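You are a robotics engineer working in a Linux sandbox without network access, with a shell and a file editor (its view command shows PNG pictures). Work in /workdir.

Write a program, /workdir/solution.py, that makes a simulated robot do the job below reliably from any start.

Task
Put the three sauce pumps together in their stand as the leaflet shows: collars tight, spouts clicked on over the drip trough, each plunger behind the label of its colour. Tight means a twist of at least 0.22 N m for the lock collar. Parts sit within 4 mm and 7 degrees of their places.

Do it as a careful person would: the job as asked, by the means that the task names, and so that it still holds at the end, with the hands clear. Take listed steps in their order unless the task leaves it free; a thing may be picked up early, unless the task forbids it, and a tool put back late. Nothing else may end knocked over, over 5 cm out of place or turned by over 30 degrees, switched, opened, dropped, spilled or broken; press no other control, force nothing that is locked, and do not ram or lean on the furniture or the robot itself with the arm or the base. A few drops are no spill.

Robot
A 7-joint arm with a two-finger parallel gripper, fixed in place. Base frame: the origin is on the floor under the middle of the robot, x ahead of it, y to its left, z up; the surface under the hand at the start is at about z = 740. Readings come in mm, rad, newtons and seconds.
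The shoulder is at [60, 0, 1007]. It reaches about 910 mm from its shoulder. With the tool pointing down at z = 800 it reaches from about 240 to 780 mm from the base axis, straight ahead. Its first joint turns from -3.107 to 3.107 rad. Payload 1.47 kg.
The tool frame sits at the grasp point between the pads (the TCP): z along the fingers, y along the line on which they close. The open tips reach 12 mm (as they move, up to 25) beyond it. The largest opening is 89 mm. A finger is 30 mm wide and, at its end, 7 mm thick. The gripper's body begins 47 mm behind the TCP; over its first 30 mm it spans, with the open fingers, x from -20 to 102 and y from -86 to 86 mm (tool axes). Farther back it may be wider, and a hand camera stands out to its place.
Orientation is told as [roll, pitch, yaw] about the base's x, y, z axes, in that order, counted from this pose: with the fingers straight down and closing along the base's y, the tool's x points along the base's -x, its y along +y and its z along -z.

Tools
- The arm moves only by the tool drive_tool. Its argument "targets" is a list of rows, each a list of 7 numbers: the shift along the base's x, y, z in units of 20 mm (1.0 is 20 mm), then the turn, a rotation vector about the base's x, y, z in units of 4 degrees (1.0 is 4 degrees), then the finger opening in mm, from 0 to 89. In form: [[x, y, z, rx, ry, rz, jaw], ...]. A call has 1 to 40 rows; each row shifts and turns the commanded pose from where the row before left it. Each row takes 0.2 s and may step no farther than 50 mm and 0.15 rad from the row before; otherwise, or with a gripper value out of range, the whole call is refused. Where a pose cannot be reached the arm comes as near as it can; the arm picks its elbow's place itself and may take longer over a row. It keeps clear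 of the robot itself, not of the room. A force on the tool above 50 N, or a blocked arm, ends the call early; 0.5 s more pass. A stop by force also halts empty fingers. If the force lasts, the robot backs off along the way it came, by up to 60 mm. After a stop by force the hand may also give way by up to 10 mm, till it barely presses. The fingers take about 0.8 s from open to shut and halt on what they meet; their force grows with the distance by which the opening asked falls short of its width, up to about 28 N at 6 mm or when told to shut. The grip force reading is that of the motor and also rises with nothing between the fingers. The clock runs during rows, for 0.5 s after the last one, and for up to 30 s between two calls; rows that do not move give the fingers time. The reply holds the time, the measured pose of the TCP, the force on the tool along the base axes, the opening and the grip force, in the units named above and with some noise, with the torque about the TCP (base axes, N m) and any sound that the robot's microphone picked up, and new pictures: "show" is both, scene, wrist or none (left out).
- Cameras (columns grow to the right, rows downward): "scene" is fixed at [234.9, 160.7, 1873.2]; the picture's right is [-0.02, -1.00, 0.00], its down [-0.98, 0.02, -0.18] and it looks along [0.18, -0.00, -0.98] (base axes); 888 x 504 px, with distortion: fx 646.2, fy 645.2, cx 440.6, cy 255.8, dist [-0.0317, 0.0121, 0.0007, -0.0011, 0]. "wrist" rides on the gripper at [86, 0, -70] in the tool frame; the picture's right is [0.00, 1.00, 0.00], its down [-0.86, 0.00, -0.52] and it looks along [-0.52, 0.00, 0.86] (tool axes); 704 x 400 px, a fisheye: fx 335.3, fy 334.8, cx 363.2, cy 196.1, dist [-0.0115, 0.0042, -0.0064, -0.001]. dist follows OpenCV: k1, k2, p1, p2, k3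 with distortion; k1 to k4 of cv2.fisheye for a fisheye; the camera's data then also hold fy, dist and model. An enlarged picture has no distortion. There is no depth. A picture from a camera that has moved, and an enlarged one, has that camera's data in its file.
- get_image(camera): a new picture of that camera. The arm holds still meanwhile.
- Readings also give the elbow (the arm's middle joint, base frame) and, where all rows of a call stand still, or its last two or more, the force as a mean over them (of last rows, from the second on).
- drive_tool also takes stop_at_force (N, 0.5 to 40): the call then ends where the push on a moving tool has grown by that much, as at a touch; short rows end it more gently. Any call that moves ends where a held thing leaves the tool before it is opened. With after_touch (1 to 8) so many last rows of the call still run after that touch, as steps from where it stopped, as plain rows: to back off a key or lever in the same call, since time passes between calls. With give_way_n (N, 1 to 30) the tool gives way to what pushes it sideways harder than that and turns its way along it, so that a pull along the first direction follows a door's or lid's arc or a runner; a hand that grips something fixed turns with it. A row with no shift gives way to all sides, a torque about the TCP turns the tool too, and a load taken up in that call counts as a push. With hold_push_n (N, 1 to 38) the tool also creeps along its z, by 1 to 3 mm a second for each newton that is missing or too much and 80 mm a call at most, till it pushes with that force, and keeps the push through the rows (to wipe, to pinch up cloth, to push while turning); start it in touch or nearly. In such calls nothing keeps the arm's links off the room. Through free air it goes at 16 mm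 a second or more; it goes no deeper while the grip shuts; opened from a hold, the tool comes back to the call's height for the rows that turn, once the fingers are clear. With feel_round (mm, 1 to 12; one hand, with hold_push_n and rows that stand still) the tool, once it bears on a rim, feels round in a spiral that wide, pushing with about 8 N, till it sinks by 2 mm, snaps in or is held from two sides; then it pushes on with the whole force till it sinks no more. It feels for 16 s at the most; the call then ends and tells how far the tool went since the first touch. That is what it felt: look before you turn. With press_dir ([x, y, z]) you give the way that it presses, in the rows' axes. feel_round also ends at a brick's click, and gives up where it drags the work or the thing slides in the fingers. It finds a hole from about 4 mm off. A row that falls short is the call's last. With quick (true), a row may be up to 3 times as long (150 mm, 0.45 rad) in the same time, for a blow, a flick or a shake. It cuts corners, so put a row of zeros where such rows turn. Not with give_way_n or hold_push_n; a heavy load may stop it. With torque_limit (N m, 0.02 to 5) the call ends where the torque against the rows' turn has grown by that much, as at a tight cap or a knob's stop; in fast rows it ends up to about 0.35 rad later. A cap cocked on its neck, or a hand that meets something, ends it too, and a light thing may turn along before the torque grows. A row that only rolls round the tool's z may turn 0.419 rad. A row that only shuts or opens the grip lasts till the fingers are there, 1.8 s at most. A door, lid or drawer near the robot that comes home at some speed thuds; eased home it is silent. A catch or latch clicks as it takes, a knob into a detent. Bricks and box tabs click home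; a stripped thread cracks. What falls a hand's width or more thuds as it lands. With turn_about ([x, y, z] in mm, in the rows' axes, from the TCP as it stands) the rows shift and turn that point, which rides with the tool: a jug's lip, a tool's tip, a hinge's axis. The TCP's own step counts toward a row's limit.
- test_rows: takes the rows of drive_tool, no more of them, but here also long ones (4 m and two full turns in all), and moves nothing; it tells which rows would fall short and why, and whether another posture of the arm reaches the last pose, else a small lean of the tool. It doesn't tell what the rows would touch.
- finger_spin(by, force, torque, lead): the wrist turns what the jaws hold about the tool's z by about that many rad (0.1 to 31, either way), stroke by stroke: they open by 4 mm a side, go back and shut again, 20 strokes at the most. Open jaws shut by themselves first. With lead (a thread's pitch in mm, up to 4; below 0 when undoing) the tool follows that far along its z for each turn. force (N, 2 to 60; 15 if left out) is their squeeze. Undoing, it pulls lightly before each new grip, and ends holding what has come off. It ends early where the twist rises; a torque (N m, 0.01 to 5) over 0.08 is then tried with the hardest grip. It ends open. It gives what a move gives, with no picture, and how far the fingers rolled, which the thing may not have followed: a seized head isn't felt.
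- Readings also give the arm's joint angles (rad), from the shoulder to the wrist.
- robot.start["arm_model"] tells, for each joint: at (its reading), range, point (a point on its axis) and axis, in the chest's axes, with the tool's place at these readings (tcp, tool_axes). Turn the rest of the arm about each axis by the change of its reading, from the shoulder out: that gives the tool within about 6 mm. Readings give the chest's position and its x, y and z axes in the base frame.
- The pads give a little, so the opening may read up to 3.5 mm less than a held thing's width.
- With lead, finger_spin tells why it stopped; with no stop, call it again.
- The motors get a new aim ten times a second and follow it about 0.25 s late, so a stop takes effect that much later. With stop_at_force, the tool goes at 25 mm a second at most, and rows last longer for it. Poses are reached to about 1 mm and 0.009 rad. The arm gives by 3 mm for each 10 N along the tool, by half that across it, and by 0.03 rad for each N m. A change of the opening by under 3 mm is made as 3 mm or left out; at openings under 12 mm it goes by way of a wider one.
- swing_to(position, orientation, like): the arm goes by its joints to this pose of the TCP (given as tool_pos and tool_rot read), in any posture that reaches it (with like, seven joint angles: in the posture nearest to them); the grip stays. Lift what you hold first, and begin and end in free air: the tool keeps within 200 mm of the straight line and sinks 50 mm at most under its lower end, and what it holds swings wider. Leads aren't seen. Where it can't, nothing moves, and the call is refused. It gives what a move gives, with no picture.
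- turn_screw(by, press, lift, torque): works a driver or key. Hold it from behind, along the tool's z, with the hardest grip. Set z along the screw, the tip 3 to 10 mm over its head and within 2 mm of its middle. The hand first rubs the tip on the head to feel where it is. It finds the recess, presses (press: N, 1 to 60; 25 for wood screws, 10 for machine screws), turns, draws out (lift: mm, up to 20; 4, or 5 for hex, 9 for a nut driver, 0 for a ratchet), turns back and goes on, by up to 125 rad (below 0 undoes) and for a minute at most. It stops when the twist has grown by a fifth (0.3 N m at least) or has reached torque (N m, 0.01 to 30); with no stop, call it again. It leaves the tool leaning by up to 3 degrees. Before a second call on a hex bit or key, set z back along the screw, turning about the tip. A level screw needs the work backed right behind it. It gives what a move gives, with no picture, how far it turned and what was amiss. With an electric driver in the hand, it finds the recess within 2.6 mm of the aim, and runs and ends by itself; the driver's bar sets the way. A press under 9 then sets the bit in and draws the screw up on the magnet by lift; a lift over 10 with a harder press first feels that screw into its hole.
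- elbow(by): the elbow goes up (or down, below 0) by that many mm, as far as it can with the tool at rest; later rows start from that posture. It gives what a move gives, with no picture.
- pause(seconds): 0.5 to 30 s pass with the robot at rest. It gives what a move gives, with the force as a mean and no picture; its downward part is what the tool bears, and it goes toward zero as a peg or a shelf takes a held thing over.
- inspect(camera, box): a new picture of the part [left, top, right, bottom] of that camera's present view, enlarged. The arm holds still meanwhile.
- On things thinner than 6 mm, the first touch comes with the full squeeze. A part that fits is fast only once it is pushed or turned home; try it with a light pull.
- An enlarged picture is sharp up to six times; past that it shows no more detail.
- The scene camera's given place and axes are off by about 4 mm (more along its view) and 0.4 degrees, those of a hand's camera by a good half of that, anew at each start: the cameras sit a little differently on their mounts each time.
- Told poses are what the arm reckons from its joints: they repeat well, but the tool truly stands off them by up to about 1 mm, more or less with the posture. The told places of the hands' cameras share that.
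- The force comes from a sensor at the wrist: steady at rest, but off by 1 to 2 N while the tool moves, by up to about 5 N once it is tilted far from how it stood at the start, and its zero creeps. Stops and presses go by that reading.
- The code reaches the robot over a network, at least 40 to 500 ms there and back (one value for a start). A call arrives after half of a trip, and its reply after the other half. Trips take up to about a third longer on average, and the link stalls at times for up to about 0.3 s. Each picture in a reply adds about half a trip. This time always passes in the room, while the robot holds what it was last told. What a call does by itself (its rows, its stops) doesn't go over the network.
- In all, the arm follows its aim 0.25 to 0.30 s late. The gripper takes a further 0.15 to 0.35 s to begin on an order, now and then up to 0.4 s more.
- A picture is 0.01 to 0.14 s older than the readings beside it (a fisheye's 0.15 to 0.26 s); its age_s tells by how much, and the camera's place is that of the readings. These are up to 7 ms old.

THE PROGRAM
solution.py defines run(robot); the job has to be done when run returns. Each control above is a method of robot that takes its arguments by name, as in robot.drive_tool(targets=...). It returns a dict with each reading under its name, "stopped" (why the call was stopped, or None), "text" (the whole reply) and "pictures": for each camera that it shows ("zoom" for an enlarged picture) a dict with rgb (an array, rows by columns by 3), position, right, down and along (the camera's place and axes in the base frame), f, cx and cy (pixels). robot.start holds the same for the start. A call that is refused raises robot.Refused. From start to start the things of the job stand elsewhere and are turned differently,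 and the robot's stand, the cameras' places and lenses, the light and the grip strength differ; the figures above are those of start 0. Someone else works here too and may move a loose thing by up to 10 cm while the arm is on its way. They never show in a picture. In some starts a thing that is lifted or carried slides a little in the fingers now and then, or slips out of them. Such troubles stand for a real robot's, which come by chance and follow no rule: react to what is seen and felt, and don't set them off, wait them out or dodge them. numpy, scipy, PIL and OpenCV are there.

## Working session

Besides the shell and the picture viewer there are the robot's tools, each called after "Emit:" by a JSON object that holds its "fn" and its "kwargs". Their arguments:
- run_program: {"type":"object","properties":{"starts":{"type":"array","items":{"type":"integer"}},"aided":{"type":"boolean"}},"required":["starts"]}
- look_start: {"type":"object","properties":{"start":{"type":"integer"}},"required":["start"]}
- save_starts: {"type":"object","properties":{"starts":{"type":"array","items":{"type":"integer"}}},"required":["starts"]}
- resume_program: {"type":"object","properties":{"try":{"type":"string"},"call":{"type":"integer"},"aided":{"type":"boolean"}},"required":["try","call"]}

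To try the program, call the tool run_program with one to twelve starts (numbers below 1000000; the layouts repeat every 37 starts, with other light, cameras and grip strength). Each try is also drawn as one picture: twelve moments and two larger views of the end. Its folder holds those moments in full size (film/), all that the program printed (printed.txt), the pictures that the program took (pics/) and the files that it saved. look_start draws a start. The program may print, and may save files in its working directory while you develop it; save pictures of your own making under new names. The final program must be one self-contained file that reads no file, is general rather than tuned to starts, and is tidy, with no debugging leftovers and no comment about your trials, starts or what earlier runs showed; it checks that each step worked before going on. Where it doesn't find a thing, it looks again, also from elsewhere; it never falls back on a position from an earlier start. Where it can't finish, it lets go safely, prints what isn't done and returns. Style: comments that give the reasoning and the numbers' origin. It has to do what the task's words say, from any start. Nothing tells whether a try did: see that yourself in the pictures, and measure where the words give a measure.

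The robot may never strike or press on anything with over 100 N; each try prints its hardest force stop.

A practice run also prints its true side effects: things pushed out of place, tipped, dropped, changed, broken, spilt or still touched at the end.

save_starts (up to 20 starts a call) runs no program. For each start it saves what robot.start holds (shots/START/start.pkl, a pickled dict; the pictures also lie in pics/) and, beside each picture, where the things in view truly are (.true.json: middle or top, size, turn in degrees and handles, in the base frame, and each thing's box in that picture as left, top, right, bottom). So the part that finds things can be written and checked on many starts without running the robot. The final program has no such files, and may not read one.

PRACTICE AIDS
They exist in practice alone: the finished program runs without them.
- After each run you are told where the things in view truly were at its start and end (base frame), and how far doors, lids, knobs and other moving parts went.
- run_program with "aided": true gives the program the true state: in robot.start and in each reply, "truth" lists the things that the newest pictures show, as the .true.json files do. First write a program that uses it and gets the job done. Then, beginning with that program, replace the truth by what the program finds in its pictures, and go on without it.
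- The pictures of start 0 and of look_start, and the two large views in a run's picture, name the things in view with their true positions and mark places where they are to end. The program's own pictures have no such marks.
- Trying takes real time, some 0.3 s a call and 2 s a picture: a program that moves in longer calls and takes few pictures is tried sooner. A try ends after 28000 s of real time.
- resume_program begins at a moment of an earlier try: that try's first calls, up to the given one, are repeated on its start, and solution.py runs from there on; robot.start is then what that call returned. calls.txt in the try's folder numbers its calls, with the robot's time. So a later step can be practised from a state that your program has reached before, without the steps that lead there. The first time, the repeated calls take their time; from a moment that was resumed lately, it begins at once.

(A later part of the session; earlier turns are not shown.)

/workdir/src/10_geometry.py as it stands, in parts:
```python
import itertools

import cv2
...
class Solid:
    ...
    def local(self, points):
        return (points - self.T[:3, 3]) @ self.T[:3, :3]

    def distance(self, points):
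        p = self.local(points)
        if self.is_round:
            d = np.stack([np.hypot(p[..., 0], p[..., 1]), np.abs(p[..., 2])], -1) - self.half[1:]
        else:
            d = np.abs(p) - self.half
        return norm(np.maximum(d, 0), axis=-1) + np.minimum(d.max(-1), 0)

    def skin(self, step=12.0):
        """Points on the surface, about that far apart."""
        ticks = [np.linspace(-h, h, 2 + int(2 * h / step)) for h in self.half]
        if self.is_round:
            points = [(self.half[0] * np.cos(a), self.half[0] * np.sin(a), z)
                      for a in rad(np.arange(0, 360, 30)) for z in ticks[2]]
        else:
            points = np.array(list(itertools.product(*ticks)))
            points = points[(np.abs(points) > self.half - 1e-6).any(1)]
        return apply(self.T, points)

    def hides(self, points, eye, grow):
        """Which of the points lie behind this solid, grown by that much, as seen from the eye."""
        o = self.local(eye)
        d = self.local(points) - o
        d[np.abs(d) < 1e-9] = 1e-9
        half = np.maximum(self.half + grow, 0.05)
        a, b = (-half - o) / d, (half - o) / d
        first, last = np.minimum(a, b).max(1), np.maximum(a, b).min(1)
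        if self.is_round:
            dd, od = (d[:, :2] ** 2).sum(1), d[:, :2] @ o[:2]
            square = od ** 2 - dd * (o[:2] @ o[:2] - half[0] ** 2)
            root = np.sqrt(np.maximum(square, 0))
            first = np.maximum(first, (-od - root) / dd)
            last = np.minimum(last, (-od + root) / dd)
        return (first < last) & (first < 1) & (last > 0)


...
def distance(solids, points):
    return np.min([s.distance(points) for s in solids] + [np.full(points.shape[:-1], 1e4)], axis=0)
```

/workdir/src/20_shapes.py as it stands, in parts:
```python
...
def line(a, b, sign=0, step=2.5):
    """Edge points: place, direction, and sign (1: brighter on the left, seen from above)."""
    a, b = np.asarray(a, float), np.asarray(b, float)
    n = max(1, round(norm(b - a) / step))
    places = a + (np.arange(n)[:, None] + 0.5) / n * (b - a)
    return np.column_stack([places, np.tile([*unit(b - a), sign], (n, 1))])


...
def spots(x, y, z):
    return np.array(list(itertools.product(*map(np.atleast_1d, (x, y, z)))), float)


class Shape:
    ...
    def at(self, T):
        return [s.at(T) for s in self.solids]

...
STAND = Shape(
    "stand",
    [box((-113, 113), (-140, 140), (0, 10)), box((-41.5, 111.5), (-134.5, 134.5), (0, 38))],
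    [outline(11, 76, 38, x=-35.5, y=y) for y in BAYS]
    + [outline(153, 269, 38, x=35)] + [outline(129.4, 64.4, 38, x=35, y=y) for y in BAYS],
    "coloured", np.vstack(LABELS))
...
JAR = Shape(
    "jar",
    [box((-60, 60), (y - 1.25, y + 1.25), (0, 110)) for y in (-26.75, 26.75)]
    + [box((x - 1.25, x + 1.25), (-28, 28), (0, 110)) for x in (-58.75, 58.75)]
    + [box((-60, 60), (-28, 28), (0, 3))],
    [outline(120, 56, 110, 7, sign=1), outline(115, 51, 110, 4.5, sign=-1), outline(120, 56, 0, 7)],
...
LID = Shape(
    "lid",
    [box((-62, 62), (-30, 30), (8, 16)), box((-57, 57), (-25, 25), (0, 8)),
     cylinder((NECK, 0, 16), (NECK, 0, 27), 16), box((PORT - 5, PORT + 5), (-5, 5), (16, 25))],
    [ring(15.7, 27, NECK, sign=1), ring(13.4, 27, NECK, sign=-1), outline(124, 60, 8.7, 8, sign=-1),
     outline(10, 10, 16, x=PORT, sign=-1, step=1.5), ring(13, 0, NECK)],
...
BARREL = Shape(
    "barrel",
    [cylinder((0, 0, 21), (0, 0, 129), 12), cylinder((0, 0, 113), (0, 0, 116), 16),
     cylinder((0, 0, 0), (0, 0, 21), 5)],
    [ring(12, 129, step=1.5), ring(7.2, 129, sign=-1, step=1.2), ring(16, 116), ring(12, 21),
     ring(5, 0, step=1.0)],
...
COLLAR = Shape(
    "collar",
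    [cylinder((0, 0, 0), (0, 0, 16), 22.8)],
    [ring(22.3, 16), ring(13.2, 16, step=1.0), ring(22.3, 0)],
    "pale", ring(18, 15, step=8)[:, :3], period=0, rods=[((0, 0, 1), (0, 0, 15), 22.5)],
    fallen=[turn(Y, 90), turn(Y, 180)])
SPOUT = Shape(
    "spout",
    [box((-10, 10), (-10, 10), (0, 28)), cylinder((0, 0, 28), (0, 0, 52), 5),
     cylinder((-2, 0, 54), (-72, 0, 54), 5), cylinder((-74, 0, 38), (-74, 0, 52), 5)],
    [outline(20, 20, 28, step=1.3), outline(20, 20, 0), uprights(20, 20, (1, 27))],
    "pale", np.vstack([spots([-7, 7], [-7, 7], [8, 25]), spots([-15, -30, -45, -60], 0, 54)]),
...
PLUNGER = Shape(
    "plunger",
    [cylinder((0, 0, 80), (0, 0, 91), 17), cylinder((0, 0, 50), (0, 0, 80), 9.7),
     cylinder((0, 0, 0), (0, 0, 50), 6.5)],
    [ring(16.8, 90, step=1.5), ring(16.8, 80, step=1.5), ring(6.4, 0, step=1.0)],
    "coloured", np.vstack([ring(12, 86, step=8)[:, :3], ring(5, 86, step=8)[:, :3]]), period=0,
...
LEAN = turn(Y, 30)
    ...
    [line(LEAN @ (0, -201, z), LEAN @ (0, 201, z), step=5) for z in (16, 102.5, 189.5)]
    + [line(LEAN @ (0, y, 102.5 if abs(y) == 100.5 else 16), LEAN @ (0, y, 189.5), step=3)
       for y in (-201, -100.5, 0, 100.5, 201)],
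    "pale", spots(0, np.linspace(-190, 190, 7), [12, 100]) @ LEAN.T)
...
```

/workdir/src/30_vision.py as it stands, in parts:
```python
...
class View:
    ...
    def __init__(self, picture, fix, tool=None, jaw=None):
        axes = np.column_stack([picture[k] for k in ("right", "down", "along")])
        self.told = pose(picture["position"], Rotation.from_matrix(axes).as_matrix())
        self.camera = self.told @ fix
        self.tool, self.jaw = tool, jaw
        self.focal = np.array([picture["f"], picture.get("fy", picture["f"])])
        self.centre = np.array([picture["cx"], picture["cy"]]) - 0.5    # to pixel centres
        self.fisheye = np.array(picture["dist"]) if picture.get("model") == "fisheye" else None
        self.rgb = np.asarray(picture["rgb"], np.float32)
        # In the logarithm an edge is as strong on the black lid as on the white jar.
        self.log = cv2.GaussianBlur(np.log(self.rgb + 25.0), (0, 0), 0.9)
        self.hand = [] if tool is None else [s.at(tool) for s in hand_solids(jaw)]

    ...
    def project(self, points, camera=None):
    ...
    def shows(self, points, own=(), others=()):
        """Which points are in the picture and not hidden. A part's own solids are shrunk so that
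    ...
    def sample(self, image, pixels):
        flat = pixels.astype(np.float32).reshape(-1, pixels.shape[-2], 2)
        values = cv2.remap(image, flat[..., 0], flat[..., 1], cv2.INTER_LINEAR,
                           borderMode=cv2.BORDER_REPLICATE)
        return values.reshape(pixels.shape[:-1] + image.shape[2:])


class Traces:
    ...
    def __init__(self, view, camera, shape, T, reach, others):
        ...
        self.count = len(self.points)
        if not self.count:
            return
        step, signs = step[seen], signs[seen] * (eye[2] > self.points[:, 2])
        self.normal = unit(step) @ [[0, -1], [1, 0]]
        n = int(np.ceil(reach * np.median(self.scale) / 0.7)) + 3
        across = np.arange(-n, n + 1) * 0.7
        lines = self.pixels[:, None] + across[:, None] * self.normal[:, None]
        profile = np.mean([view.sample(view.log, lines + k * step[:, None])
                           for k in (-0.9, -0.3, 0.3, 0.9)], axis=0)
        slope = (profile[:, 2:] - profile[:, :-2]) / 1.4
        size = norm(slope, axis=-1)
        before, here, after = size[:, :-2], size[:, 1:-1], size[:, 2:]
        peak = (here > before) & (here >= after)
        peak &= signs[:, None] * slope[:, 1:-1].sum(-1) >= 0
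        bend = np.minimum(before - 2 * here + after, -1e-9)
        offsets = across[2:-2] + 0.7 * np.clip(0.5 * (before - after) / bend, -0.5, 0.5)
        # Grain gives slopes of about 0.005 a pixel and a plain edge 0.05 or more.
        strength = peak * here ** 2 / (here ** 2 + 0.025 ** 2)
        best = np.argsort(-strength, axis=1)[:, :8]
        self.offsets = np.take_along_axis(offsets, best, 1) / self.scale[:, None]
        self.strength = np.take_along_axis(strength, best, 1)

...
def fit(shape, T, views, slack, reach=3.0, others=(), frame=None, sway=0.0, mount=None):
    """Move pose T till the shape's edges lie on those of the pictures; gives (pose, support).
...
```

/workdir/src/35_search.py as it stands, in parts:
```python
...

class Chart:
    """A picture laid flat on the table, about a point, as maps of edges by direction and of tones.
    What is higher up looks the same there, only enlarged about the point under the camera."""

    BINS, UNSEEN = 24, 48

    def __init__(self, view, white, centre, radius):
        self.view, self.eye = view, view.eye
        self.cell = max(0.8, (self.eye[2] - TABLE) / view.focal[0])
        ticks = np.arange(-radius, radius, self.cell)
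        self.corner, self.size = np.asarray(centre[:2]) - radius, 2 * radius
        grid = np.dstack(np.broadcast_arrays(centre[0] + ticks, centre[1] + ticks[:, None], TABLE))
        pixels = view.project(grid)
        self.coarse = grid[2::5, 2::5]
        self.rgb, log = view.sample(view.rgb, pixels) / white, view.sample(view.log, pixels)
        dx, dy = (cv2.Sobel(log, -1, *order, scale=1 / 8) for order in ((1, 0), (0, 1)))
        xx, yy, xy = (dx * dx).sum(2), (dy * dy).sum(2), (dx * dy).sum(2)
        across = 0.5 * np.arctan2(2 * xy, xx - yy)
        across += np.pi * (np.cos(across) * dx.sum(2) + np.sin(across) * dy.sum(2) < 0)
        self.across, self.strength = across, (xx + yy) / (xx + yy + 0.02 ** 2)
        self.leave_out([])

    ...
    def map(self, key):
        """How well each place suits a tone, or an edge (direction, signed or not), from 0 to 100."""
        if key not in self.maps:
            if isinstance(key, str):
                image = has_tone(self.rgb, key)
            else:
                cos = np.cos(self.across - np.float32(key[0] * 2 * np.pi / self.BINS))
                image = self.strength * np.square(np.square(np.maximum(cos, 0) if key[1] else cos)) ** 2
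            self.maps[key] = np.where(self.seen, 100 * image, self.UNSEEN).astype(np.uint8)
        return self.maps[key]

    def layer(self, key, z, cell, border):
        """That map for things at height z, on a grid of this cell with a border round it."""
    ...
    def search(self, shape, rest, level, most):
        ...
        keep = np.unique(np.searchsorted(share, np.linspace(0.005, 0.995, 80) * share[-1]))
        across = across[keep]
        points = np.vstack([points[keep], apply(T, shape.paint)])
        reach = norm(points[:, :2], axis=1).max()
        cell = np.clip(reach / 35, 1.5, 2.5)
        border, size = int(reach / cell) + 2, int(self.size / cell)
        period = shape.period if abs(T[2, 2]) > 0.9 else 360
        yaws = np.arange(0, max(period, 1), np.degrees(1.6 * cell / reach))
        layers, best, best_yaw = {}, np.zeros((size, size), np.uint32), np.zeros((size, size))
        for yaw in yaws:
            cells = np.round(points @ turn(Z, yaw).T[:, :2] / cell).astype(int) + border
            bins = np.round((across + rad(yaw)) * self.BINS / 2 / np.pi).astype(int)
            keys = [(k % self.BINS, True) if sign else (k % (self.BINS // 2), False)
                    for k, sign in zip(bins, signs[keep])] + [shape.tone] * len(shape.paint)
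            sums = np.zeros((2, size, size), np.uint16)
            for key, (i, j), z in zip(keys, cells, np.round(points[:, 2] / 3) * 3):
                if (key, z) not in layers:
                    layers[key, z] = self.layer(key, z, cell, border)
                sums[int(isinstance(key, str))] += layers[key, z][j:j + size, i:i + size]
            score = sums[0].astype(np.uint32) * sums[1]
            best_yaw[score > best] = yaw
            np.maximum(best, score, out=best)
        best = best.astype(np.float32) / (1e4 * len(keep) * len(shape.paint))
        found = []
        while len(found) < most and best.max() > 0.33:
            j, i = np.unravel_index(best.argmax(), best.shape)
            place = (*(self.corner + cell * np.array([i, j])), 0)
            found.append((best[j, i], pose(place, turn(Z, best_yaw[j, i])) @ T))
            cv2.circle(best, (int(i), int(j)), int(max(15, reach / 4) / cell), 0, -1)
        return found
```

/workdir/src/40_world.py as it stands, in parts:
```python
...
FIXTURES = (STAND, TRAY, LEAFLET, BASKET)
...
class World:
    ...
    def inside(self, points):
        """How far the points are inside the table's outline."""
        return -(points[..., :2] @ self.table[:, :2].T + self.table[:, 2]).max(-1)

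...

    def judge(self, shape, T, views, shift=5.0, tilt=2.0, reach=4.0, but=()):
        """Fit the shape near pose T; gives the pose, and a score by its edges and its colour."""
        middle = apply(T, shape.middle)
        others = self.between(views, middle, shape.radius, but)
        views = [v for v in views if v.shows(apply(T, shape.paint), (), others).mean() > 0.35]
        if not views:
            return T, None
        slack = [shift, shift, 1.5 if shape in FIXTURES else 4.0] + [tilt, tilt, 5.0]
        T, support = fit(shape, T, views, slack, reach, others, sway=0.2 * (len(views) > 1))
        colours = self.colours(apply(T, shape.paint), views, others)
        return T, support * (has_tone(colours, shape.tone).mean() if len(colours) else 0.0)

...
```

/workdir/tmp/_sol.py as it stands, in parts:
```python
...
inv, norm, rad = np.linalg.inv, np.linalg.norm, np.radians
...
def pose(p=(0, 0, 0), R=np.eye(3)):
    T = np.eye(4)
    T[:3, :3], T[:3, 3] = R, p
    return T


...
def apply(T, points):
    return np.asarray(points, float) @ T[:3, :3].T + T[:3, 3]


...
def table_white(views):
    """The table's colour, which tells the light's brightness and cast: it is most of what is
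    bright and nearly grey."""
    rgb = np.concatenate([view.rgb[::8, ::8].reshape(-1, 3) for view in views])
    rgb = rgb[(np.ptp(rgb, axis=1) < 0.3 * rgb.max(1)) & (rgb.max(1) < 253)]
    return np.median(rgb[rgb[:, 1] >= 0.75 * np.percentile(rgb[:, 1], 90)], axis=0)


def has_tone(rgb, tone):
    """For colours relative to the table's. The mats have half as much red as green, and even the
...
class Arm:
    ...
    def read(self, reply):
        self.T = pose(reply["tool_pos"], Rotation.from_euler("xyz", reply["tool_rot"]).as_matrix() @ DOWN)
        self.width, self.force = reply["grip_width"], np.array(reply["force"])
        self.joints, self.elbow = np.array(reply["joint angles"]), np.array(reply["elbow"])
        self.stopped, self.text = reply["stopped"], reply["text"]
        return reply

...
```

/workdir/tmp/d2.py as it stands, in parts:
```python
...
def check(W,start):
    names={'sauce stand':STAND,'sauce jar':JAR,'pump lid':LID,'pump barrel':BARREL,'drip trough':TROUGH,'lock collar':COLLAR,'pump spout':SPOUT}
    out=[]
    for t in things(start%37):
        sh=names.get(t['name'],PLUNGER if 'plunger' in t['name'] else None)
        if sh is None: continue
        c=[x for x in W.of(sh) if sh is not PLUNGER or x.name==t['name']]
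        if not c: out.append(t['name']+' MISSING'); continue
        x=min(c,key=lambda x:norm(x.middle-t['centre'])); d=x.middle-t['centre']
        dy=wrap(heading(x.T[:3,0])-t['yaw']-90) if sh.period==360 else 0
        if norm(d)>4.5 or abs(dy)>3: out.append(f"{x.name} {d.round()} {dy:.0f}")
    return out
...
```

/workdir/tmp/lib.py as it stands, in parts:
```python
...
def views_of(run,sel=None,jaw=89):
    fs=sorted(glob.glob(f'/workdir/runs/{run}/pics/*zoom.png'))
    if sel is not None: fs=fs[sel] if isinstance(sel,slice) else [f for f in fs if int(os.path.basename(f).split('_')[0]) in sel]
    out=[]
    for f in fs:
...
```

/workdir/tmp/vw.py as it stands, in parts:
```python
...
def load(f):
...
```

```bash
cd /workdir && python3 - <<'EOF'
s=open('src/10_geometry.py').read()
s=s.replace("import itertools\n","import functools\nimport itertools\n")
s=s.replace("first, last = np.minimum(a, b).max(1), np.maximum(a, b).min(1)","first = functools.reduce(np.maximum, np.minimum(a, b).T)\n        last = functools.reduce(np.minimum, np.maximum(a, b).T)")
i=s.index("    def distance(self, points):"); j=s.index("    def skin(")
s=s[:i]+'''    def distance(self, points):
        """From the surface to each point; below 0 inside."""
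        x, y, z = np.moveaxis(np.abs(self.local(points)), -1, 0)
        if self.is_round:
            beyond = np.hypot(x, y) - self.half[0], z - self.half[2]
        else:
            beyond = x - self.half[0], y - self.half[1], z - self.half[2]
        return (np.sqrt(sum(np.maximum(d, 0) ** 2 for d in beyond))
                + np.minimum(functools.reduce(np.maximum, beyond), 0))

'''+s[j:]
s=s.replace("    return np.min([s.distance(points) for s in solids] + [np.full(points.shape[:-1], 1e4)], axis=0)","    return functools.reduce(np.minimum, (s.distance(points) for s in solids),\n                            np.full(points.shape[:-1], 1e4))")
open('src/10_geometry.py','w').write(s)

s=open('src/30_vision.py').read()
s=s.replace('''        self.rgb = np.asarray(picture["rgb"], np.float32)
        # In the logarithm an edge is as strong on the black lid as on the white jar.
        self.log = cv2.GaussianBlur(np.log(self.rgb + 25.0), (0, 0), 0.9)
''','''        self.rgb = cv2.GaussianBlur(np.asarray(picture["rgb"], np.float32), (0, 0), 0.8)
''')
s=s.replace("view.sample(view.log, lines + k * step[:, None])","view.sample(view.rgb, lines + k * step[:, None])")
s=s.replace('''        # Grain gives slopes of about 0.005 a pixel and a plain edge 0.05 or more.
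        strength = peak * here ** 2 / (here ** 2 + 0.025 ** 2)
''','''        # As a share of the brightness an edge is as strong on the black lid as on the white jar.
        # Grain gives slopes of about 0.005 a pixel and a plain edge 0.05 or more.
        contrast = here / (profile[:, 2:-2].mean(-1) + 25.0)
        strength = peak * contrast ** 2 / (contrast ** 2 + 0.025 ** 2)
''')
open('src/30_vision.py','w').write(s)

s=open('src/35_search.py').read()
s=s.replace('''        self.rgb, log = view.sample(view.rgb, pixels) / white, view.sample(view.log, pixels)
''','''        rgb = view.sample(view.rgb, pixels)
        self.rgb, log = rgb / white.astype(np.float32), np.log(rgb + 25.0)
''')
s=s.replace("BINS, UNSEEN = 24, 48","BINS, UNSEEN = 24, 5").replace("100 * image","10.4 * image").replace("from 0 to 100","from 0 to 10").replace("(1e4 * len(keep)","(100 * len(keep)")
i=s.index("            sums = np.zeros((2"); j=s.index("            best_yaw[score")
s=s[:i]+'''            pieces = []
            for key, (i, j), z in zip(keys, cells.tolist(), heights):
                if (key, z) not in layers:
                    layers[key, z] = self.layer(key, z, cell, border)
                pieces.append(layers[key, z][j:j + size, i:i + size])
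            score = total(pieces[:len(keep)]) * total(pieces[len(keep):])
'''+s[j:]
s=s.replace("        for yaw in yaws:\n","        heights = (np.round(points[:, 2] / 4) * 4).tolist()\n        for yaw in yaws:\n")
s=s.replace("for k, sign in zip(bins, signs[keep])]","for k, sign in zip(bins.tolist(), signs[keep])]")
s=s.replace("np.zeros((size, size), np.uint32), np.zeros((size, size))","*np.zeros((2, size, size), np.float32)").replace("best = best.astype(np.float32) / (100","best /= (100").replace("best /= (100 * len(keep) * len(shape.paint))","best /= 100 * len(keep) * len(shape.paint)")
s=s.replace('''class Chart:''','''def total(maps):
    """Sum of maps that go up to 10: 25 of them fit in a byte, which adds up fastest."""
    return sum(functools.reduce(np.add, maps[k:k + 25]).astype(np.float32)
               for k in range(0, len(maps), 25))


class Chart:''')
s=s.replace("best.max() > 0.33","best.max() > 0.31")
open('src/35_search.py','w').write(s)

s=open('src/20_shapes.py').read()
s=s.replace('''    + [line(LEAN @ (0, y, 102.5 if abs(y) == 100.5 else 16), LEAN @ (0, y, 189.5), step=3)
       for y in (-201, -100.5, 0, 100.5, 201)],''','''    + [line(LEAN @ (0, y, z - 2), LEAN @ (0, y, z + 2), step=1)
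       for y in (-201, -100.5, 0, 100.5, 201) for z in (40, 75, 125, 165) if z > 100 or y % 201 == 0],''')
open('src/20_shapes.py','w').write(s)
s=open('src/40_world.py').read()
s=s.replace("def judge(self, shape, T, views, shift=5.0, tilt=2.0, reach=4.0, but=()):","def judge(self, shape, T, views, shift=5.0, rise=0.7, tilt=2.0, reach=4.0, but=()):")
s=s.replace("slack = [shift, shift, 1.5 if shape in FIXTURES else 4.0] + [tilt, tilt, 5.0]","slack = [shift, shift, rise, tilt, tilt, 5.0]")
open('src/40_world.py','w').write(s)
EOF
sed -i 's/w.log/np.log(w.rgb+25)/' tmp/lib.py; python3 tmp/c1.py; sed -i 's/if norm(d)>4.5/if norm(d[:2])>4 or abs(d[2])>6/' tmp/d2.py; /usr/bin/time -f %MkB python3 tmp/d2.py 012_start1 012_start3 012_start4 012_start16 012_start19 012_start22
```

```text
1 sup 0.82 dT [0.1 1.2 0.1] fix [-1.7 -0.9  0. ] [0.01 0.17 0.14] 0.0s
3 sup 0.79 dT [0.8 2.  0.1] fix [-0.4 -1.1  0.6] [-0.16 -0.03  0.02] 0.0s
4 sup 0.73 dT [ 1.7 -1.7  0.3] fix [1.2 0.7 6.7] [0.17 0.13 0.08] 0.0s
16 sup 0.82 dT [-0.1 -0.8  0.1] fix [-1.9 -1.6 -0.8] [-0.19  0.08  0.1 ] 0.0s
19 sup 0.78 dT [-0.8  1.4 -0. ] fix [ 0.6 -0.9 -3. ] [-0.02 -0.05 -0.06] 0.0s
22 sup 0.77 dT [-0.7  2.3  0.2] fix [-0.6 -1.8  3. ] [-0.04  0.03  0.02] 0.1sbash: /usr/bin/time: No such file or directory
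```

```bash
cd /workdir; echo "import resource; print(resource.getrusage(0).ru_maxrss//1024,'MB')" >> tmp/d2.py; python3 tmp/d2.py 012_start1 012_start3 012_start4 012_start16 012_start19 012_start22
```

```text
012_start1 20s {} []
012_start3 16s {} []
012_start4 14s {} []
012_start16 17s {} ['barrel [-5. -4.  4.] 0']
012_start19 17s {} ['barrel [-2. -5.  4.] 0', 'barrel [-5. -3.  4.] 0']
012_start22 15s {} ['jar [ 2.  5. -3.] 0']
521 MB
```

```bash
cd /workdir && cat > tmp/a.py <<'EOF'
from lib import *
# left mat extent
for run,k in (('012_start19',0),('012_start3',0),('012_start22',0),('012_start16',0)):
    V=views_of(run,slice(0,6)); fx=np.load(f'tmp/fix_{run}.npy')
    for v in V: v.camera=v.told@fx
    w=table_white(V); Wd=pickle.load(open(f'tmp/world_{run}.pkl','rb')); Tt=[T for n,T,c in Wd if n=='tray'][0]
    g=spots(np.arange(-300,300,2.),np.arange(380,1000,2.),8); P=apply(Tt,g); m=np.zeros(len(g),bool)
    for v in V:
        s=v.shows(P); idx=np.flatnonzero(s)
        for a in range(0,len(idx),30000):
            ii=idx[a:a+30000]; m[ii]|=has_tone(v.sample(v.rgb,v.project(P[ii]))/w,'teal')
    im=cv2.morphologyEx(m.reshape(300,-1).astype(np.uint8),cv2.MORPH_CLOSE,np.ones((5,5)));n,l=cv2.connectedComponents(im); l=l.ravel(); b=np.bincount(l)[1:].argmax()+1
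    print(run,cv2.minAreaRect(g[l==b,:2].astype(np.float32)))
# seated heights, start 46
V=views_of('011_start46',[18,42,152,154,97,70])
T,s=fit(STAND,pose((440,-25,740)),V,[4,4,.3,.1,.1,2],3,others=JAR.at(pose((476,65,748))),sway=.1,mount=[2.5,2.5,5,.3,.3,.3]); fx=inv(V[0].told)@V[0].camera; print('stand',T[:3,3],s,fx[:3,3]); np.save('tmp/fix_46.npy',fx)
def vs(sel,jaw=60):
    V=views_of('011_start46',sel,jaw)
    for v in V: v.camera=v.told@fx
    return V
Ts={'lid':(LID,pose((476,65,850.5))),'barrel':(BARREL,pose((494,65,765.5))),'collar':(COLLAR,pose((494,65,870))),'spout':(SPOUT,pose((436,65,866.5))),'plunger':(PLUNGER,pose((494,65,844.5)))}
for name,sel,oth in (('lid',[47],[]),('lid',[70],['barrel']),('barrel',[70],['lid']),('lid',[97,122],['barrel','collar','spout']),('collar',[97,122],['barrel','lid']),('collar',[114],['barrel','lid']),('barrel',[114],['collar','lid']),('barrel',[97,122],['collar','lid']),('spout',[152,154],['lid','plunger']),('plunger',[150,152,154],['barrel']),('lid',[150,152,154],['barrel','collar','spout','plunger'])):
    sh,T=Ts[name]; T2,s=fit(sh,T,vs(sel),[3,3,3,.5,.5,2],2.5,[x for o in oth for x in Ts[o][0].at(Ts[o][1])]); print(name,sel,T2[:3,3].round(1),round(s,2))
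EOF
python3 tmp/a.py
```

```text
012_start19 ((-18.0, 899.0), (198.0, 240.0), 90.0)
012_start3 ((20.876007080078125, 619.66064453125), (261.09344482421875, 297.1929931640625), 88.36341857910156)
012_start22 ((-20.89501953125, 611.909423828125), (297.194580078125, 262.19171142578125), 1.1811888217926025)
012_start16 ((-1.0, 618.0), (260.0, 294.0), 90.0)
stand [441.26 -26.56 739.99] 0.5954234916141152 [-0.75  0.66  0.4 ]
lid [47] [474.6  63.3 849.1] 0.75
lid [70] [474.7  63.2 848.9] 0.75
barrel [70] [494.1  63.1 766.8] 0.87
lid [97, 122] [475.8  63.7 850.2] 0.74
collar [97, 122] [495.2  63.5 870.2] 0.72
collar [114] [492.7  63.8 868.7] 0.86
barrel [114] [493.   63.4 764.3] 0.97
barrel [97, 122] [495.5  64.1 767. ] 0.79
spout [152, 154] [437.9  62.8 861.8] 0.64
plunger [150, 152, 154] [496.6  64.8 847.2] 0.71
lid [150, 152, 154] [478.9  63.9 849.6] 0.49
```

```bash
cd /workdir; ls; ls src dev tmp | head -120; wc -l src/*.py; cat src/10_geometry.py src/20_shapes.py
```

```text
dev
pics
runs
shots
solution.py
src
start0
tmp
dev:
base0.py
m1.py
s1.py
t.py

src:
10_geometry.py
20_shapes.py
30_vision.py
35_search.py
40_world.py
50_arm.py

tmp:
_sol.py
a.py
ba.py
c1.py
cal.py
d1.py
d2.py
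fix0.npy
fix9.npy
fix9b.npy
fix_012_start1.npy
fix_012_start16.npy
fix_012_start19.npy
fix_012_start22.npy
fix_012_start3.npy
fix_012_start4.npy
fix_46.npy
lib.py
m1.png
m2.png
mont.py
reach.py
tr.py
tr2.py
vw.py
w_012_start1.png
w_012_start16.png
w_012_start19.png
w_012_start22.png
w_012_start3.png
w_012_start4.png
world_012_start1.pkl
world_012_start16.pkl
world_012_start19.pkl
world_012_start22.pkl
world_012_start3.pkl
world_012_start4.pkl
  134 src/10_geometry.py
  224 src/20_shapes.py
  155 src/30_vision.py
  132 src/35_search.py
  125 src/40_world.py
  128 src/50_arm.py
  898 total
import functools
import itertools

import cv2
import numpy as np
from scipy.spatial import ConvexHull
from scipy.spatial.transform import Rotation

# ---------------------------------------------------------------------------------------------
# Geometry. Lengths are in mm, and a pose is a 4 x 4 matrix in the base frame unless said so.
# ---------------------------------------------------------------------------------------------

X, Y, Z = np.eye(3)
DOWN = np.diag([-1.0, 1.0, -1.0])       # the tool's axes when it reads [0, 0, 0]
inv, norm, rad = np.linalg.inv, np.linalg.norm, np.radians


def unit(v):
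    return v / np.maximum(norm(v, axis=-1, keepdims=True), 1e-9)


def turn(axis, degrees=None):
    """Rotation matrix of a rotation vector, or of an axis and an angle in degrees."""
    vector = np.asarray(axis, float) * (1.0 if degrees is None else rad(degrees))
    return cv2.Rodrigues(vector)[0]


def rotvec(R):
    return Rotation.from_matrix(R).as_rotvec()


def swing(a, b):
    """The smallest rotation that takes direction a to direction b."""
    c = np.cross(a, b)
    return turn(unit(c) * np.arctan2(norm(c), np.dot(a, b)))


def angle(a, b):
    return np.degrees(np.arctan2(norm(np.cross(a, b)), np.dot(a, b)))


def pose(p=(0, 0, 0), R=np.eye(3)):
    T = np.eye(4)
    T[:3, :3], T[:3, 3] = R, p
    return T


def nudge(v):
    """Pose of a small shift v[:3] and turn v[3:]."""
    return pose(v[:3], turn(v[3:]))


def shifted(T, d):
    return pose(T[:3, 3] + d, T[:3, :3])


def apply(T, points):
    return np.asarray(points, float) @ T[:3, :3].T + T[:3, 3]


def heading(v):
    return np.degrees(np.arctan2(v[1], v[0]))


def wrap(degrees):
    return (degrees + 180.0) % 360.0 - 180.0


class Solid:
    """A box, or a cylinder about its own z, for clearances and for what hides what."""

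    def __init__(self, T, half, is_round=False):
        self.T, self.half, self.is_round = T, np.asarray(half, float), is_round

    def at(self, T):
        return Solid(T @ self.T, self.half, self.is_round)

    def local(self, points):
        return (points - self.T[:3, 3]) @ self.T[:3, :3]

    def distance(self, points):
        """From the surface to each point; below 0 inside."""
        x, y, z = np.moveaxis(np.abs(self.local(points)), -1, 0)
        if self.is_round:
            beyond = np.hypot(x, y) - self.half[0], z - self.half[2]
        else:
            beyond = x - self.half[0], y - self.half[1], z - self.half[2]
        return (np.sqrt(sum(np.maximum(d, 0) ** 2 for d in beyond))
                + np.minimum(functools.reduce(np.maximum, beyond), 0))

    def skin(self, step=12.0):
        """Points on the surface, about that far apart."""
        ticks = [np.linspace(-h, h, 2 + int(2 * h / step)) for h in self.half]
        if self.is_round:
            points = [(self.half[0] * np.cos(a), self.half[0] * np.sin(a), z)
                      for a in rad(np.arange(0, 360, 30)) for z in ticks[2]]
        else:
            points = np.array(list(itertools.product(*ticks)))
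            points = points[(np.abs(points) > self.half - 1e-6).any(1)]
        return apply(self.T, points)

    def hides(self, points, eye, grow):
        """Which of the points lie behind this solid, grown by that much, as seen from the eye."""
        o = self.local(eye)
        d = self.local(points) - o
        d[np.abs(d) < 1e-9] = 1e-9
        half = np.maximum(self.half + grow, 0.05)
        a, b = (-half - o) / d, (half - o) / d
        first = functools.reduce(np.maximum, np.minimum(a, b).T)
        last = functools.reduce(np.minimum, np.maximum(a, b).T)
        if self.is_round:
            dd, od = (d[:, :2] ** 2).sum(1), d[:, :2] @ o[:2]
            square = od ** 2 - dd * (o[:2] @ o[:2] - half[0] ** 2)
            root = np.sqrt(np.maximum(square, 0))
            first = np.maximum(first, (-od - root) / dd)
            last = np.minimum(last, (-od + root) / dd)
        return (first < last) & (first < 1) & (last > 0)


def box(x, y, z):
    """Solid between the given (low, high) bounds."""
    low, high = np.array([x, y, z], float).T
    return Solid(pose((low + high) / 2), np.abs(high - low) / 2)


def cylinder(a, b, radius):
    a, b = np.asarray(a, float), np.asarray(b, float)
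    return Solid(pose((a + b) / 2, swing(Z, unit(b - a))), (radius, radius, norm(b - a) / 2), True)


def distance(solids, points):
    return functools.reduce(np.minimum, (s.distance(points) for s in solids),
                            np.full(points.shape[:-1], 1e4))


# ---------------------------------------------------------------------------------------------
# The parts, measured on enlarged pictures. Each has its origin in the middle of its foot, z up
# and x toward the back of the stand, as it will sit there.
# ---------------------------------------------------------------------------------------------

def line(a, b, sign=0, step=2.5):
    """Edge points: place, direction, and sign (1: brighter on the left, seen from above)."""
    a, b = np.asarray(a, float), np.asarray(b, float)
    n = max(1, round(norm(b - a) / step))
    places = a + (np.arange(n)[:, None] + 0.5) / n * (b - a)
    return np.column_stack([places, np.tile([*unit(b - a), sign], (n, 1))])


def ring(radius, z, x=0.0, y=0.0, sign=0, step=2.0, arc=(0, 360)):
    n = max(2, round(rad(arc[1] - arc[0]) * radius / step))
    a = rad(arc[0] + (np.arange(n) + 0.5) / n * (arc[1] - arc[0]))
    c, s, one = np.cos(a), np.sin(a), np.ones(n)
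    return np.column_stack([x + radius * c, y + radius * s, z * one, -s, c, 0 * one, sign * one])


def outline(length, width, z, corner=0.0, x=0.0, y=0.0, sign=0, step=2.5):
    """A level rectangle with rounded corners; sign 1 means that it is brighter inside."""
    edges = []
    for k, (a, b) in enumerate([(length / 2, width / 2), (width / 2, length / 2)] * 2):
        side = line((a, corner - b, z), (a, b - corner, z), sign, step)
        if corner:
            side = np.vstack([side, ring(corner, z, a - corner, b - corner, sign, step, (0, 90))])
        R = turn(Z, 90 * k)
        edges.append(np.column_stack([side[:, :3] @ R.T + [x, y, 0], side[:, 3:6] @ R.T, side[:, 6]]))
    return np.vstack(edges)


def uprights(length, width, z, x=0.0, step=2.0):
    return np.vstack([line((x + i * length / 2, j * width / 2, z[0]),
                           (x + i * length / 2, j * width / 2, z[1]), step=step)
                      for i in (-1, 1) for j in (-1, 1)])


def spots(x, y, z):
    return np.array(list(itertools.product(*map(np.atleast_1d, (x, y, z)))), float)


class Shape:
    """What a thing looks like and what room it takes.

    edges: its fixed edges. fine: those that show only from near. skyline: those that show only
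    against the background. rods: (end, end, radius) of round pieces, whose outline depends on the
    viewpoint. tone, paint: its colour, and points that show it. period: the turn about its z after
    which it looks the same (0 if round). fallen: the other ways in which it can come to rest.
    """

    def __init__(self, name, solids, edges, tone, paint, fine=(), skyline=(), rods=(), period=360,
                 fallen=()):
        self.name, self.solids = name, solids
        self.edges, self.fine, self.skyline = (np.vstack([np.zeros((0, 7)), *e])
                                               for e in (edges, fine, skyline))
        self.tone, self.paint, self.period = tone, paint, period
        self.rods = np.vstack([np.insert(line(a, b, step=2.0), 7, r, axis=1) for a, b, r in rods]
                              + [np.zeros((0, 8))])
        self.skin = np.vstack([s.skin() for s in solids])
        self.middle = (self.skin.min(0) + self.skin.max(0)) / 2
        self.radius = norm(self.skin - self.middle, axis=1).max()
        # Each rest is a pose that has the middle over the origin and the lowest point at z = 0.
        self.rests = [pose((*(-R @ self.middle)[:2], -(self.skin @ R[2]).min()), R)
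                      for R in [np.eye(3), *fallen]]
        self.likes = [pose(R=turn(Z, a)) for a in range(0, 360, period or 15)]

    def at(self, T):
        return [s.at(T) for s in self.solids]

    def edges_from(self, eye, near=False):
        axis, along, radius = self.rods[:, :3], self.rods[:, 3:6], self.rods[:, 7:]
        out = eye - axis
        out -= (out * along).sum(1, keepdims=True) * along
        cos = radius / np.maximum(norm(out, axis=1, keepdims=True), radius)
        toward, aside = unit(out) * cos, np.cross(along, unit(out)) * np.sqrt(1 - cos ** 2)
        clear = cos[:, 0] < 0.9
        beyond = np.cross(self.skyline[:, 3:6], eye - self.skyline[:, :3])[:, 2] > 0
        edges = np.vstack([self.edges, self.fine[:None if near else 0], self.skyline[beyond]] + [
            np.column_stack([axis + radius * (toward + k * aside), along, 0 * radius])[clear]
            for k in (-1, 1)])
        return edges[:, :3], edges[:, 3:6], edges[:, 6]


TABLE, MAT = 740.0, 8.0                 # the table's height and the thickness of its two mats
PITCH = 90.0                            # between the stand's three bays
BAYS = (PITCH, 0.0, -PITCH)
LABELS = [spots([-39.6, -31.4], y + np.linspace(-33, 33, 6), 38) for y in BAYS]
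STAND = Shape(
    "stand",
    [box((-113, 113), (-140, 140), (0, 10)), box((-41.5, 111.5), (-134.5, 134.5), (0, 38))],
    [outline(11, 76, 38, x=-35.5, y=y) for y in BAYS]
    + [outline(153, 269, 38, x=35)] + [outline(129.4, 64.4, 38, x=35, y=y) for y in BAYS],
    "coloured", np.vstack(LABELS))
TROUGH = Shape(
    "drip trough",
    [box((-20, 20), (-125, 125), (0, 20))],
    [outline(40, 250, 0, 5, sign=-1)],
    "dark", spots([-13, 13], [-120, -112, -60, 0, 60, 112, 120], 15), period=180,
    skyline=[outline(40, 250, 19.7, 5, sign=-1)],
    fine=[outline(39.4, 249.4, 20, 5, sign=1)]
    + [line((-12, y + 2.1 * k, 20), (12, y + 2.1 * k, 20), -k, step=8)          # the slats
       for y in 8.08 * (np.arange(30) - 14.5) for k in (-1, 1)],
    fallen=[turn(Y, 90), turn(Y, 180)])
JAR = Shape(
    "jar",
    [box((-60, 60), (y - 1.25, y + 1.25), (0, 110)) for y in (-26.75, 26.75)]
    + [box((x - 1.25, x + 1.25), (-28, 28), (0, 110)) for x in (-58.75, 58.75)]
    + [box((-60, 60), (-28, 28), (0, 3))],
    [outline(120, 56, 110, 7, sign=1), outline(115, 51, 110, 4.5, sign=-1), outline(120, 56, 0, 7)],
    "pale", spots([-48, -16, 16, 48], [-18, 18], [15, 100]), period=180,
    rods=[((x, y, 4), (x, y, 106), 7) for x in (-53, 53) for y in (-21, 21)],
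    fallen=[turn(X, 90), turn(Y, 90), turn(X, 180)])
NECK, PORT = 18.0, -40.0                # where they are along the lid
LID = Shape(
    "lid",
    [box((-62, 62), (-30, 30), (8, 16)), box((-57, 57), (-25, 25), (0, 8)),
     cylinder((NECK, 0, 16), (NECK, 0, 27), 16), box((PORT - 5, PORT + 5), (-5, 5), (16, 25))],
    [ring(15.7, 27, NECK, sign=1), ring(13.4, 27, NECK, sign=-1), outline(124, 60, 8.7, 8, sign=-1),
     outline(10, 10, 16, x=PORT, sign=-1, step=1.5), ring(13, 0, NECK)],
    "dark", spots([-55, -25, 0, 25, 55], [-24, 24], 12),
    skyline=[outline(124, 60, 15.3, 8, sign=-1)],
    fine=[outline(122.6, 58.6, 16, 7.3, sign=1), outline(10, 10, 24, x=PORT, step=1.5),
          uprights(10, 10, (16.5, 23.5), PORT, 1.5)],
    fallen=[turn(Y, 182)])
BARREL = Shape(
    "barrel",
    [cylinder((0, 0, 21), (0, 0, 129), 12), cylinder((0, 0, 113), (0, 0, 116), 16),
     cylinder((0, 0, 0), (0, 0, 21), 5)],
    [ring(12, 129, step=1.5), ring(7.2, 129, sign=-1, step=1.2), ring(16, 116), ring(12, 21),
     ring(5, 0, step=1.0)],
    "pale", np.vstack([ring(10, 127, step=7)[:, :3], ring(8, 100, step=12)[:, :3]]), period=0,
    rods=[((0, 0, 23), (0, 0, 112), 12), ((0, 0, 117), (0, 0, 128), 12), ((0, 0, 1), (0, 0, 11), 5)],
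    fallen=[turn(Y, 87.5)])
COLLAR = Shape(
    "collar",
    [cylinder((0, 0, 0), (0, 0, 16), 22.8)],
    [ring(22.3, 16), ring(13.2, 16, step=1.0), ring(22.3, 0)],
    "pale", ring(18, 15, step=8)[:, :3], period=0, rods=[((0, 0, 1), (0, 0, 15), 22.5)],
    fallen=[turn(Y, 90), turn(Y, 180)])
SPOUT = Shape(
    "spout",
    [box((-10, 10), (-10, 10), (0, 28)), cylinder((0, 0, 28), (0, 0, 52), 5),
     cylinder((-2, 0, 54), (-72, 0, 54), 5), cylinder((-74, 0, 38), (-74, 0, 52), 5)],
    [outline(20, 20, 28, step=1.3), outline(20, 20, 0), uprights(20, 20, (1, 27))],
    "pale", np.vstack([spots([-7, 7], [-7, 7], [8, 25]), spots([-15, -30, -45, -60], 0, 54)]),
    rods=[((0, 0, 30), (0, 0, 42), 5), ((-12, 0, 54), (-62, 0, 54), 5),
          ((-74, 0, 38), (-74, 0, 43), 5)],
    fallen=[turn(X, 93), turn(X, -93)])
PLUNGER = Shape(
    "plunger",
    [cylinder((0, 0, 80), (0, 0, 91), 17), cylinder((0, 0, 50), (0, 0, 80), 9.7),
     cylinder((0, 0, 0), (0, 0, 50), 6.5)],
    [ring(16.8, 90, step=1.5), ring(16.8, 80, step=1.5), ring(6.4, 0, step=1.0)],
    "coloured", np.vstack([ring(12, 86, step=8)[:, :3], ring(5, 86, step=8)[:, :3]]), period=0,
    rods=[((0, 0, 2), (0, 0, 48), 6.4), ((0, 0, 80), (0, 0, 90), 16.8)], fallen=[turn(Y, 82.5)])

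# Things that are only in the way: the mat with the holders, the leaflet and the laundry basket.
HOLDERS = [(x, y, r, top) for x, r, top in ((122, 15.5, 59), (68, 10.5, 43)) for y in (101, 39, -23)]
TRAY = Shape(
    "tray",
    [box((-150, 150), (-129, 129), (0, MAT))]
    + [cylinder((x, y, MAT), (x, y, top), r) for x, y, r, top in HOLDERS],
    [outline(299, 258, MAT, sign=-1)] + [ring(r, top, x, y) for x, y, r, top in HOLDERS],
    "teal", spots(np.linspace(-140, 140, 5), [-66, 8, 70, 122], MAT))
LEAN = turn(Y, 30)
LEAFLET = Shape(
    "leaflet",
    [box((0, 4), (-210, 210), (0, 310)).at(pose(R=LEAN)), box((0, 185), (-210, 210), (0, 4)),
     box((90, 170), (-170, 170), (0, 160))],
    [line(LEAN @ (0, -201, z), LEAN @ (0, 201, z), step=5) for z in (16, 102.5, 189.5)]
    + [line(LEAN @ (0, y, z - 2), LEAN @ (0, y, z + 2), step=1)
       for y in (-201, -100.5, 0, 100.5, 201) for z in (40, 75, 125, 165) if z > 100 or y % 201 == 0],
    "pale", spots(0, np.linspace(-190, 190, 7), [12, 100]) @ LEAN.T)
BASKET = Shape(
    "basket",
    [box((-145, 145), (-110, 110), (0, 88))],
    [outline(288, 218, 88, 20, sign=1, step=4), outline(280, 210, 88, 16, sign=-1, step=4)],
    "pale", outline(284, 214, 88, 18, step=50)[:, :3], period=180)


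# ---------------------------------------------------------------------------------------------
# The hand, in the tool frame.
# ---------------------------------------------------------------------------------------------

OPEN = 89.0
CAMERA = pose((86, 0, -70), np.array([[0, -0.856, -0.517], [1, 0, 0], [0, -0.517, 0.856]]))


def tip(jaw):
    """How far the finger tips reach beyond the TCP. They swing on links of 55 mm, which gives
    the stated 12 mm when open and 25 mm at the most."""
    return np.sqrt(55.0 ** 2 - (jaw / 2 - 9.0) ** 2) - 30.0


def hand_solids(jaw):
    """What the hand hides from its own camera."""
    end, solids = tip(jaw), [box((-22, 22), (-52, 52), (-150, -45))]
    for side in (-1, 1):
        solids += [box((-15, 15), (side * jaw / 2, side * (jaw / 2 + 7)), (end - 40, end)),
                   box((-10, 10), (side * jaw / 2, side * (jaw / 2 + 14)), (end - 40, end - 14)),
                   box((-16, 16), (side * (jaw / 2 - 8), side * (jaw / 2 + 34)), (end - 80, end - 40))]
    return solids


def hand_balls(jaw):
    """The hand and wrist as balls (x, y, z, radius); the first FINGER_BALLS are the fingers."""
    end, half = tip(jaw), jaw / 2
    fingers = [(x, half + 3.5, end - z, 3.5) for x in (-11.5, -4, 4, 11.5)
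               for z in (3.5, 11, 19, 27, 35)]
    fingers += [(x, half + 9.5, end - z, 4) for x in (-6, 6) for z in (19, 27, 35)]
    links = [(x, half + y, end - z, 8) for x in (-8, 8)
             for y, z in ((10, 47), (18, 57), (26, 67), (33, 80), (0, 56))]
    body = [(0, y, -67, 20) for y in (-33, -16, 0, 16, 33)]
    body += [(0, y, z, r) for y in (-22, 22) for z, r in ((-90, 30), (-115, 36))]
    body += [(0, 0, z, 48) for z in (-150, -185, -220, -255)]
    body += [(86, 0, -70, 23), (68, 0, -92, 10), (54, 0, -106, 10)]
    both = np.array([1, -1, 1, 1])
    return np.vstack([fingers, fingers * both, links, links * both, body])


FINGER_BALLS = 52
```

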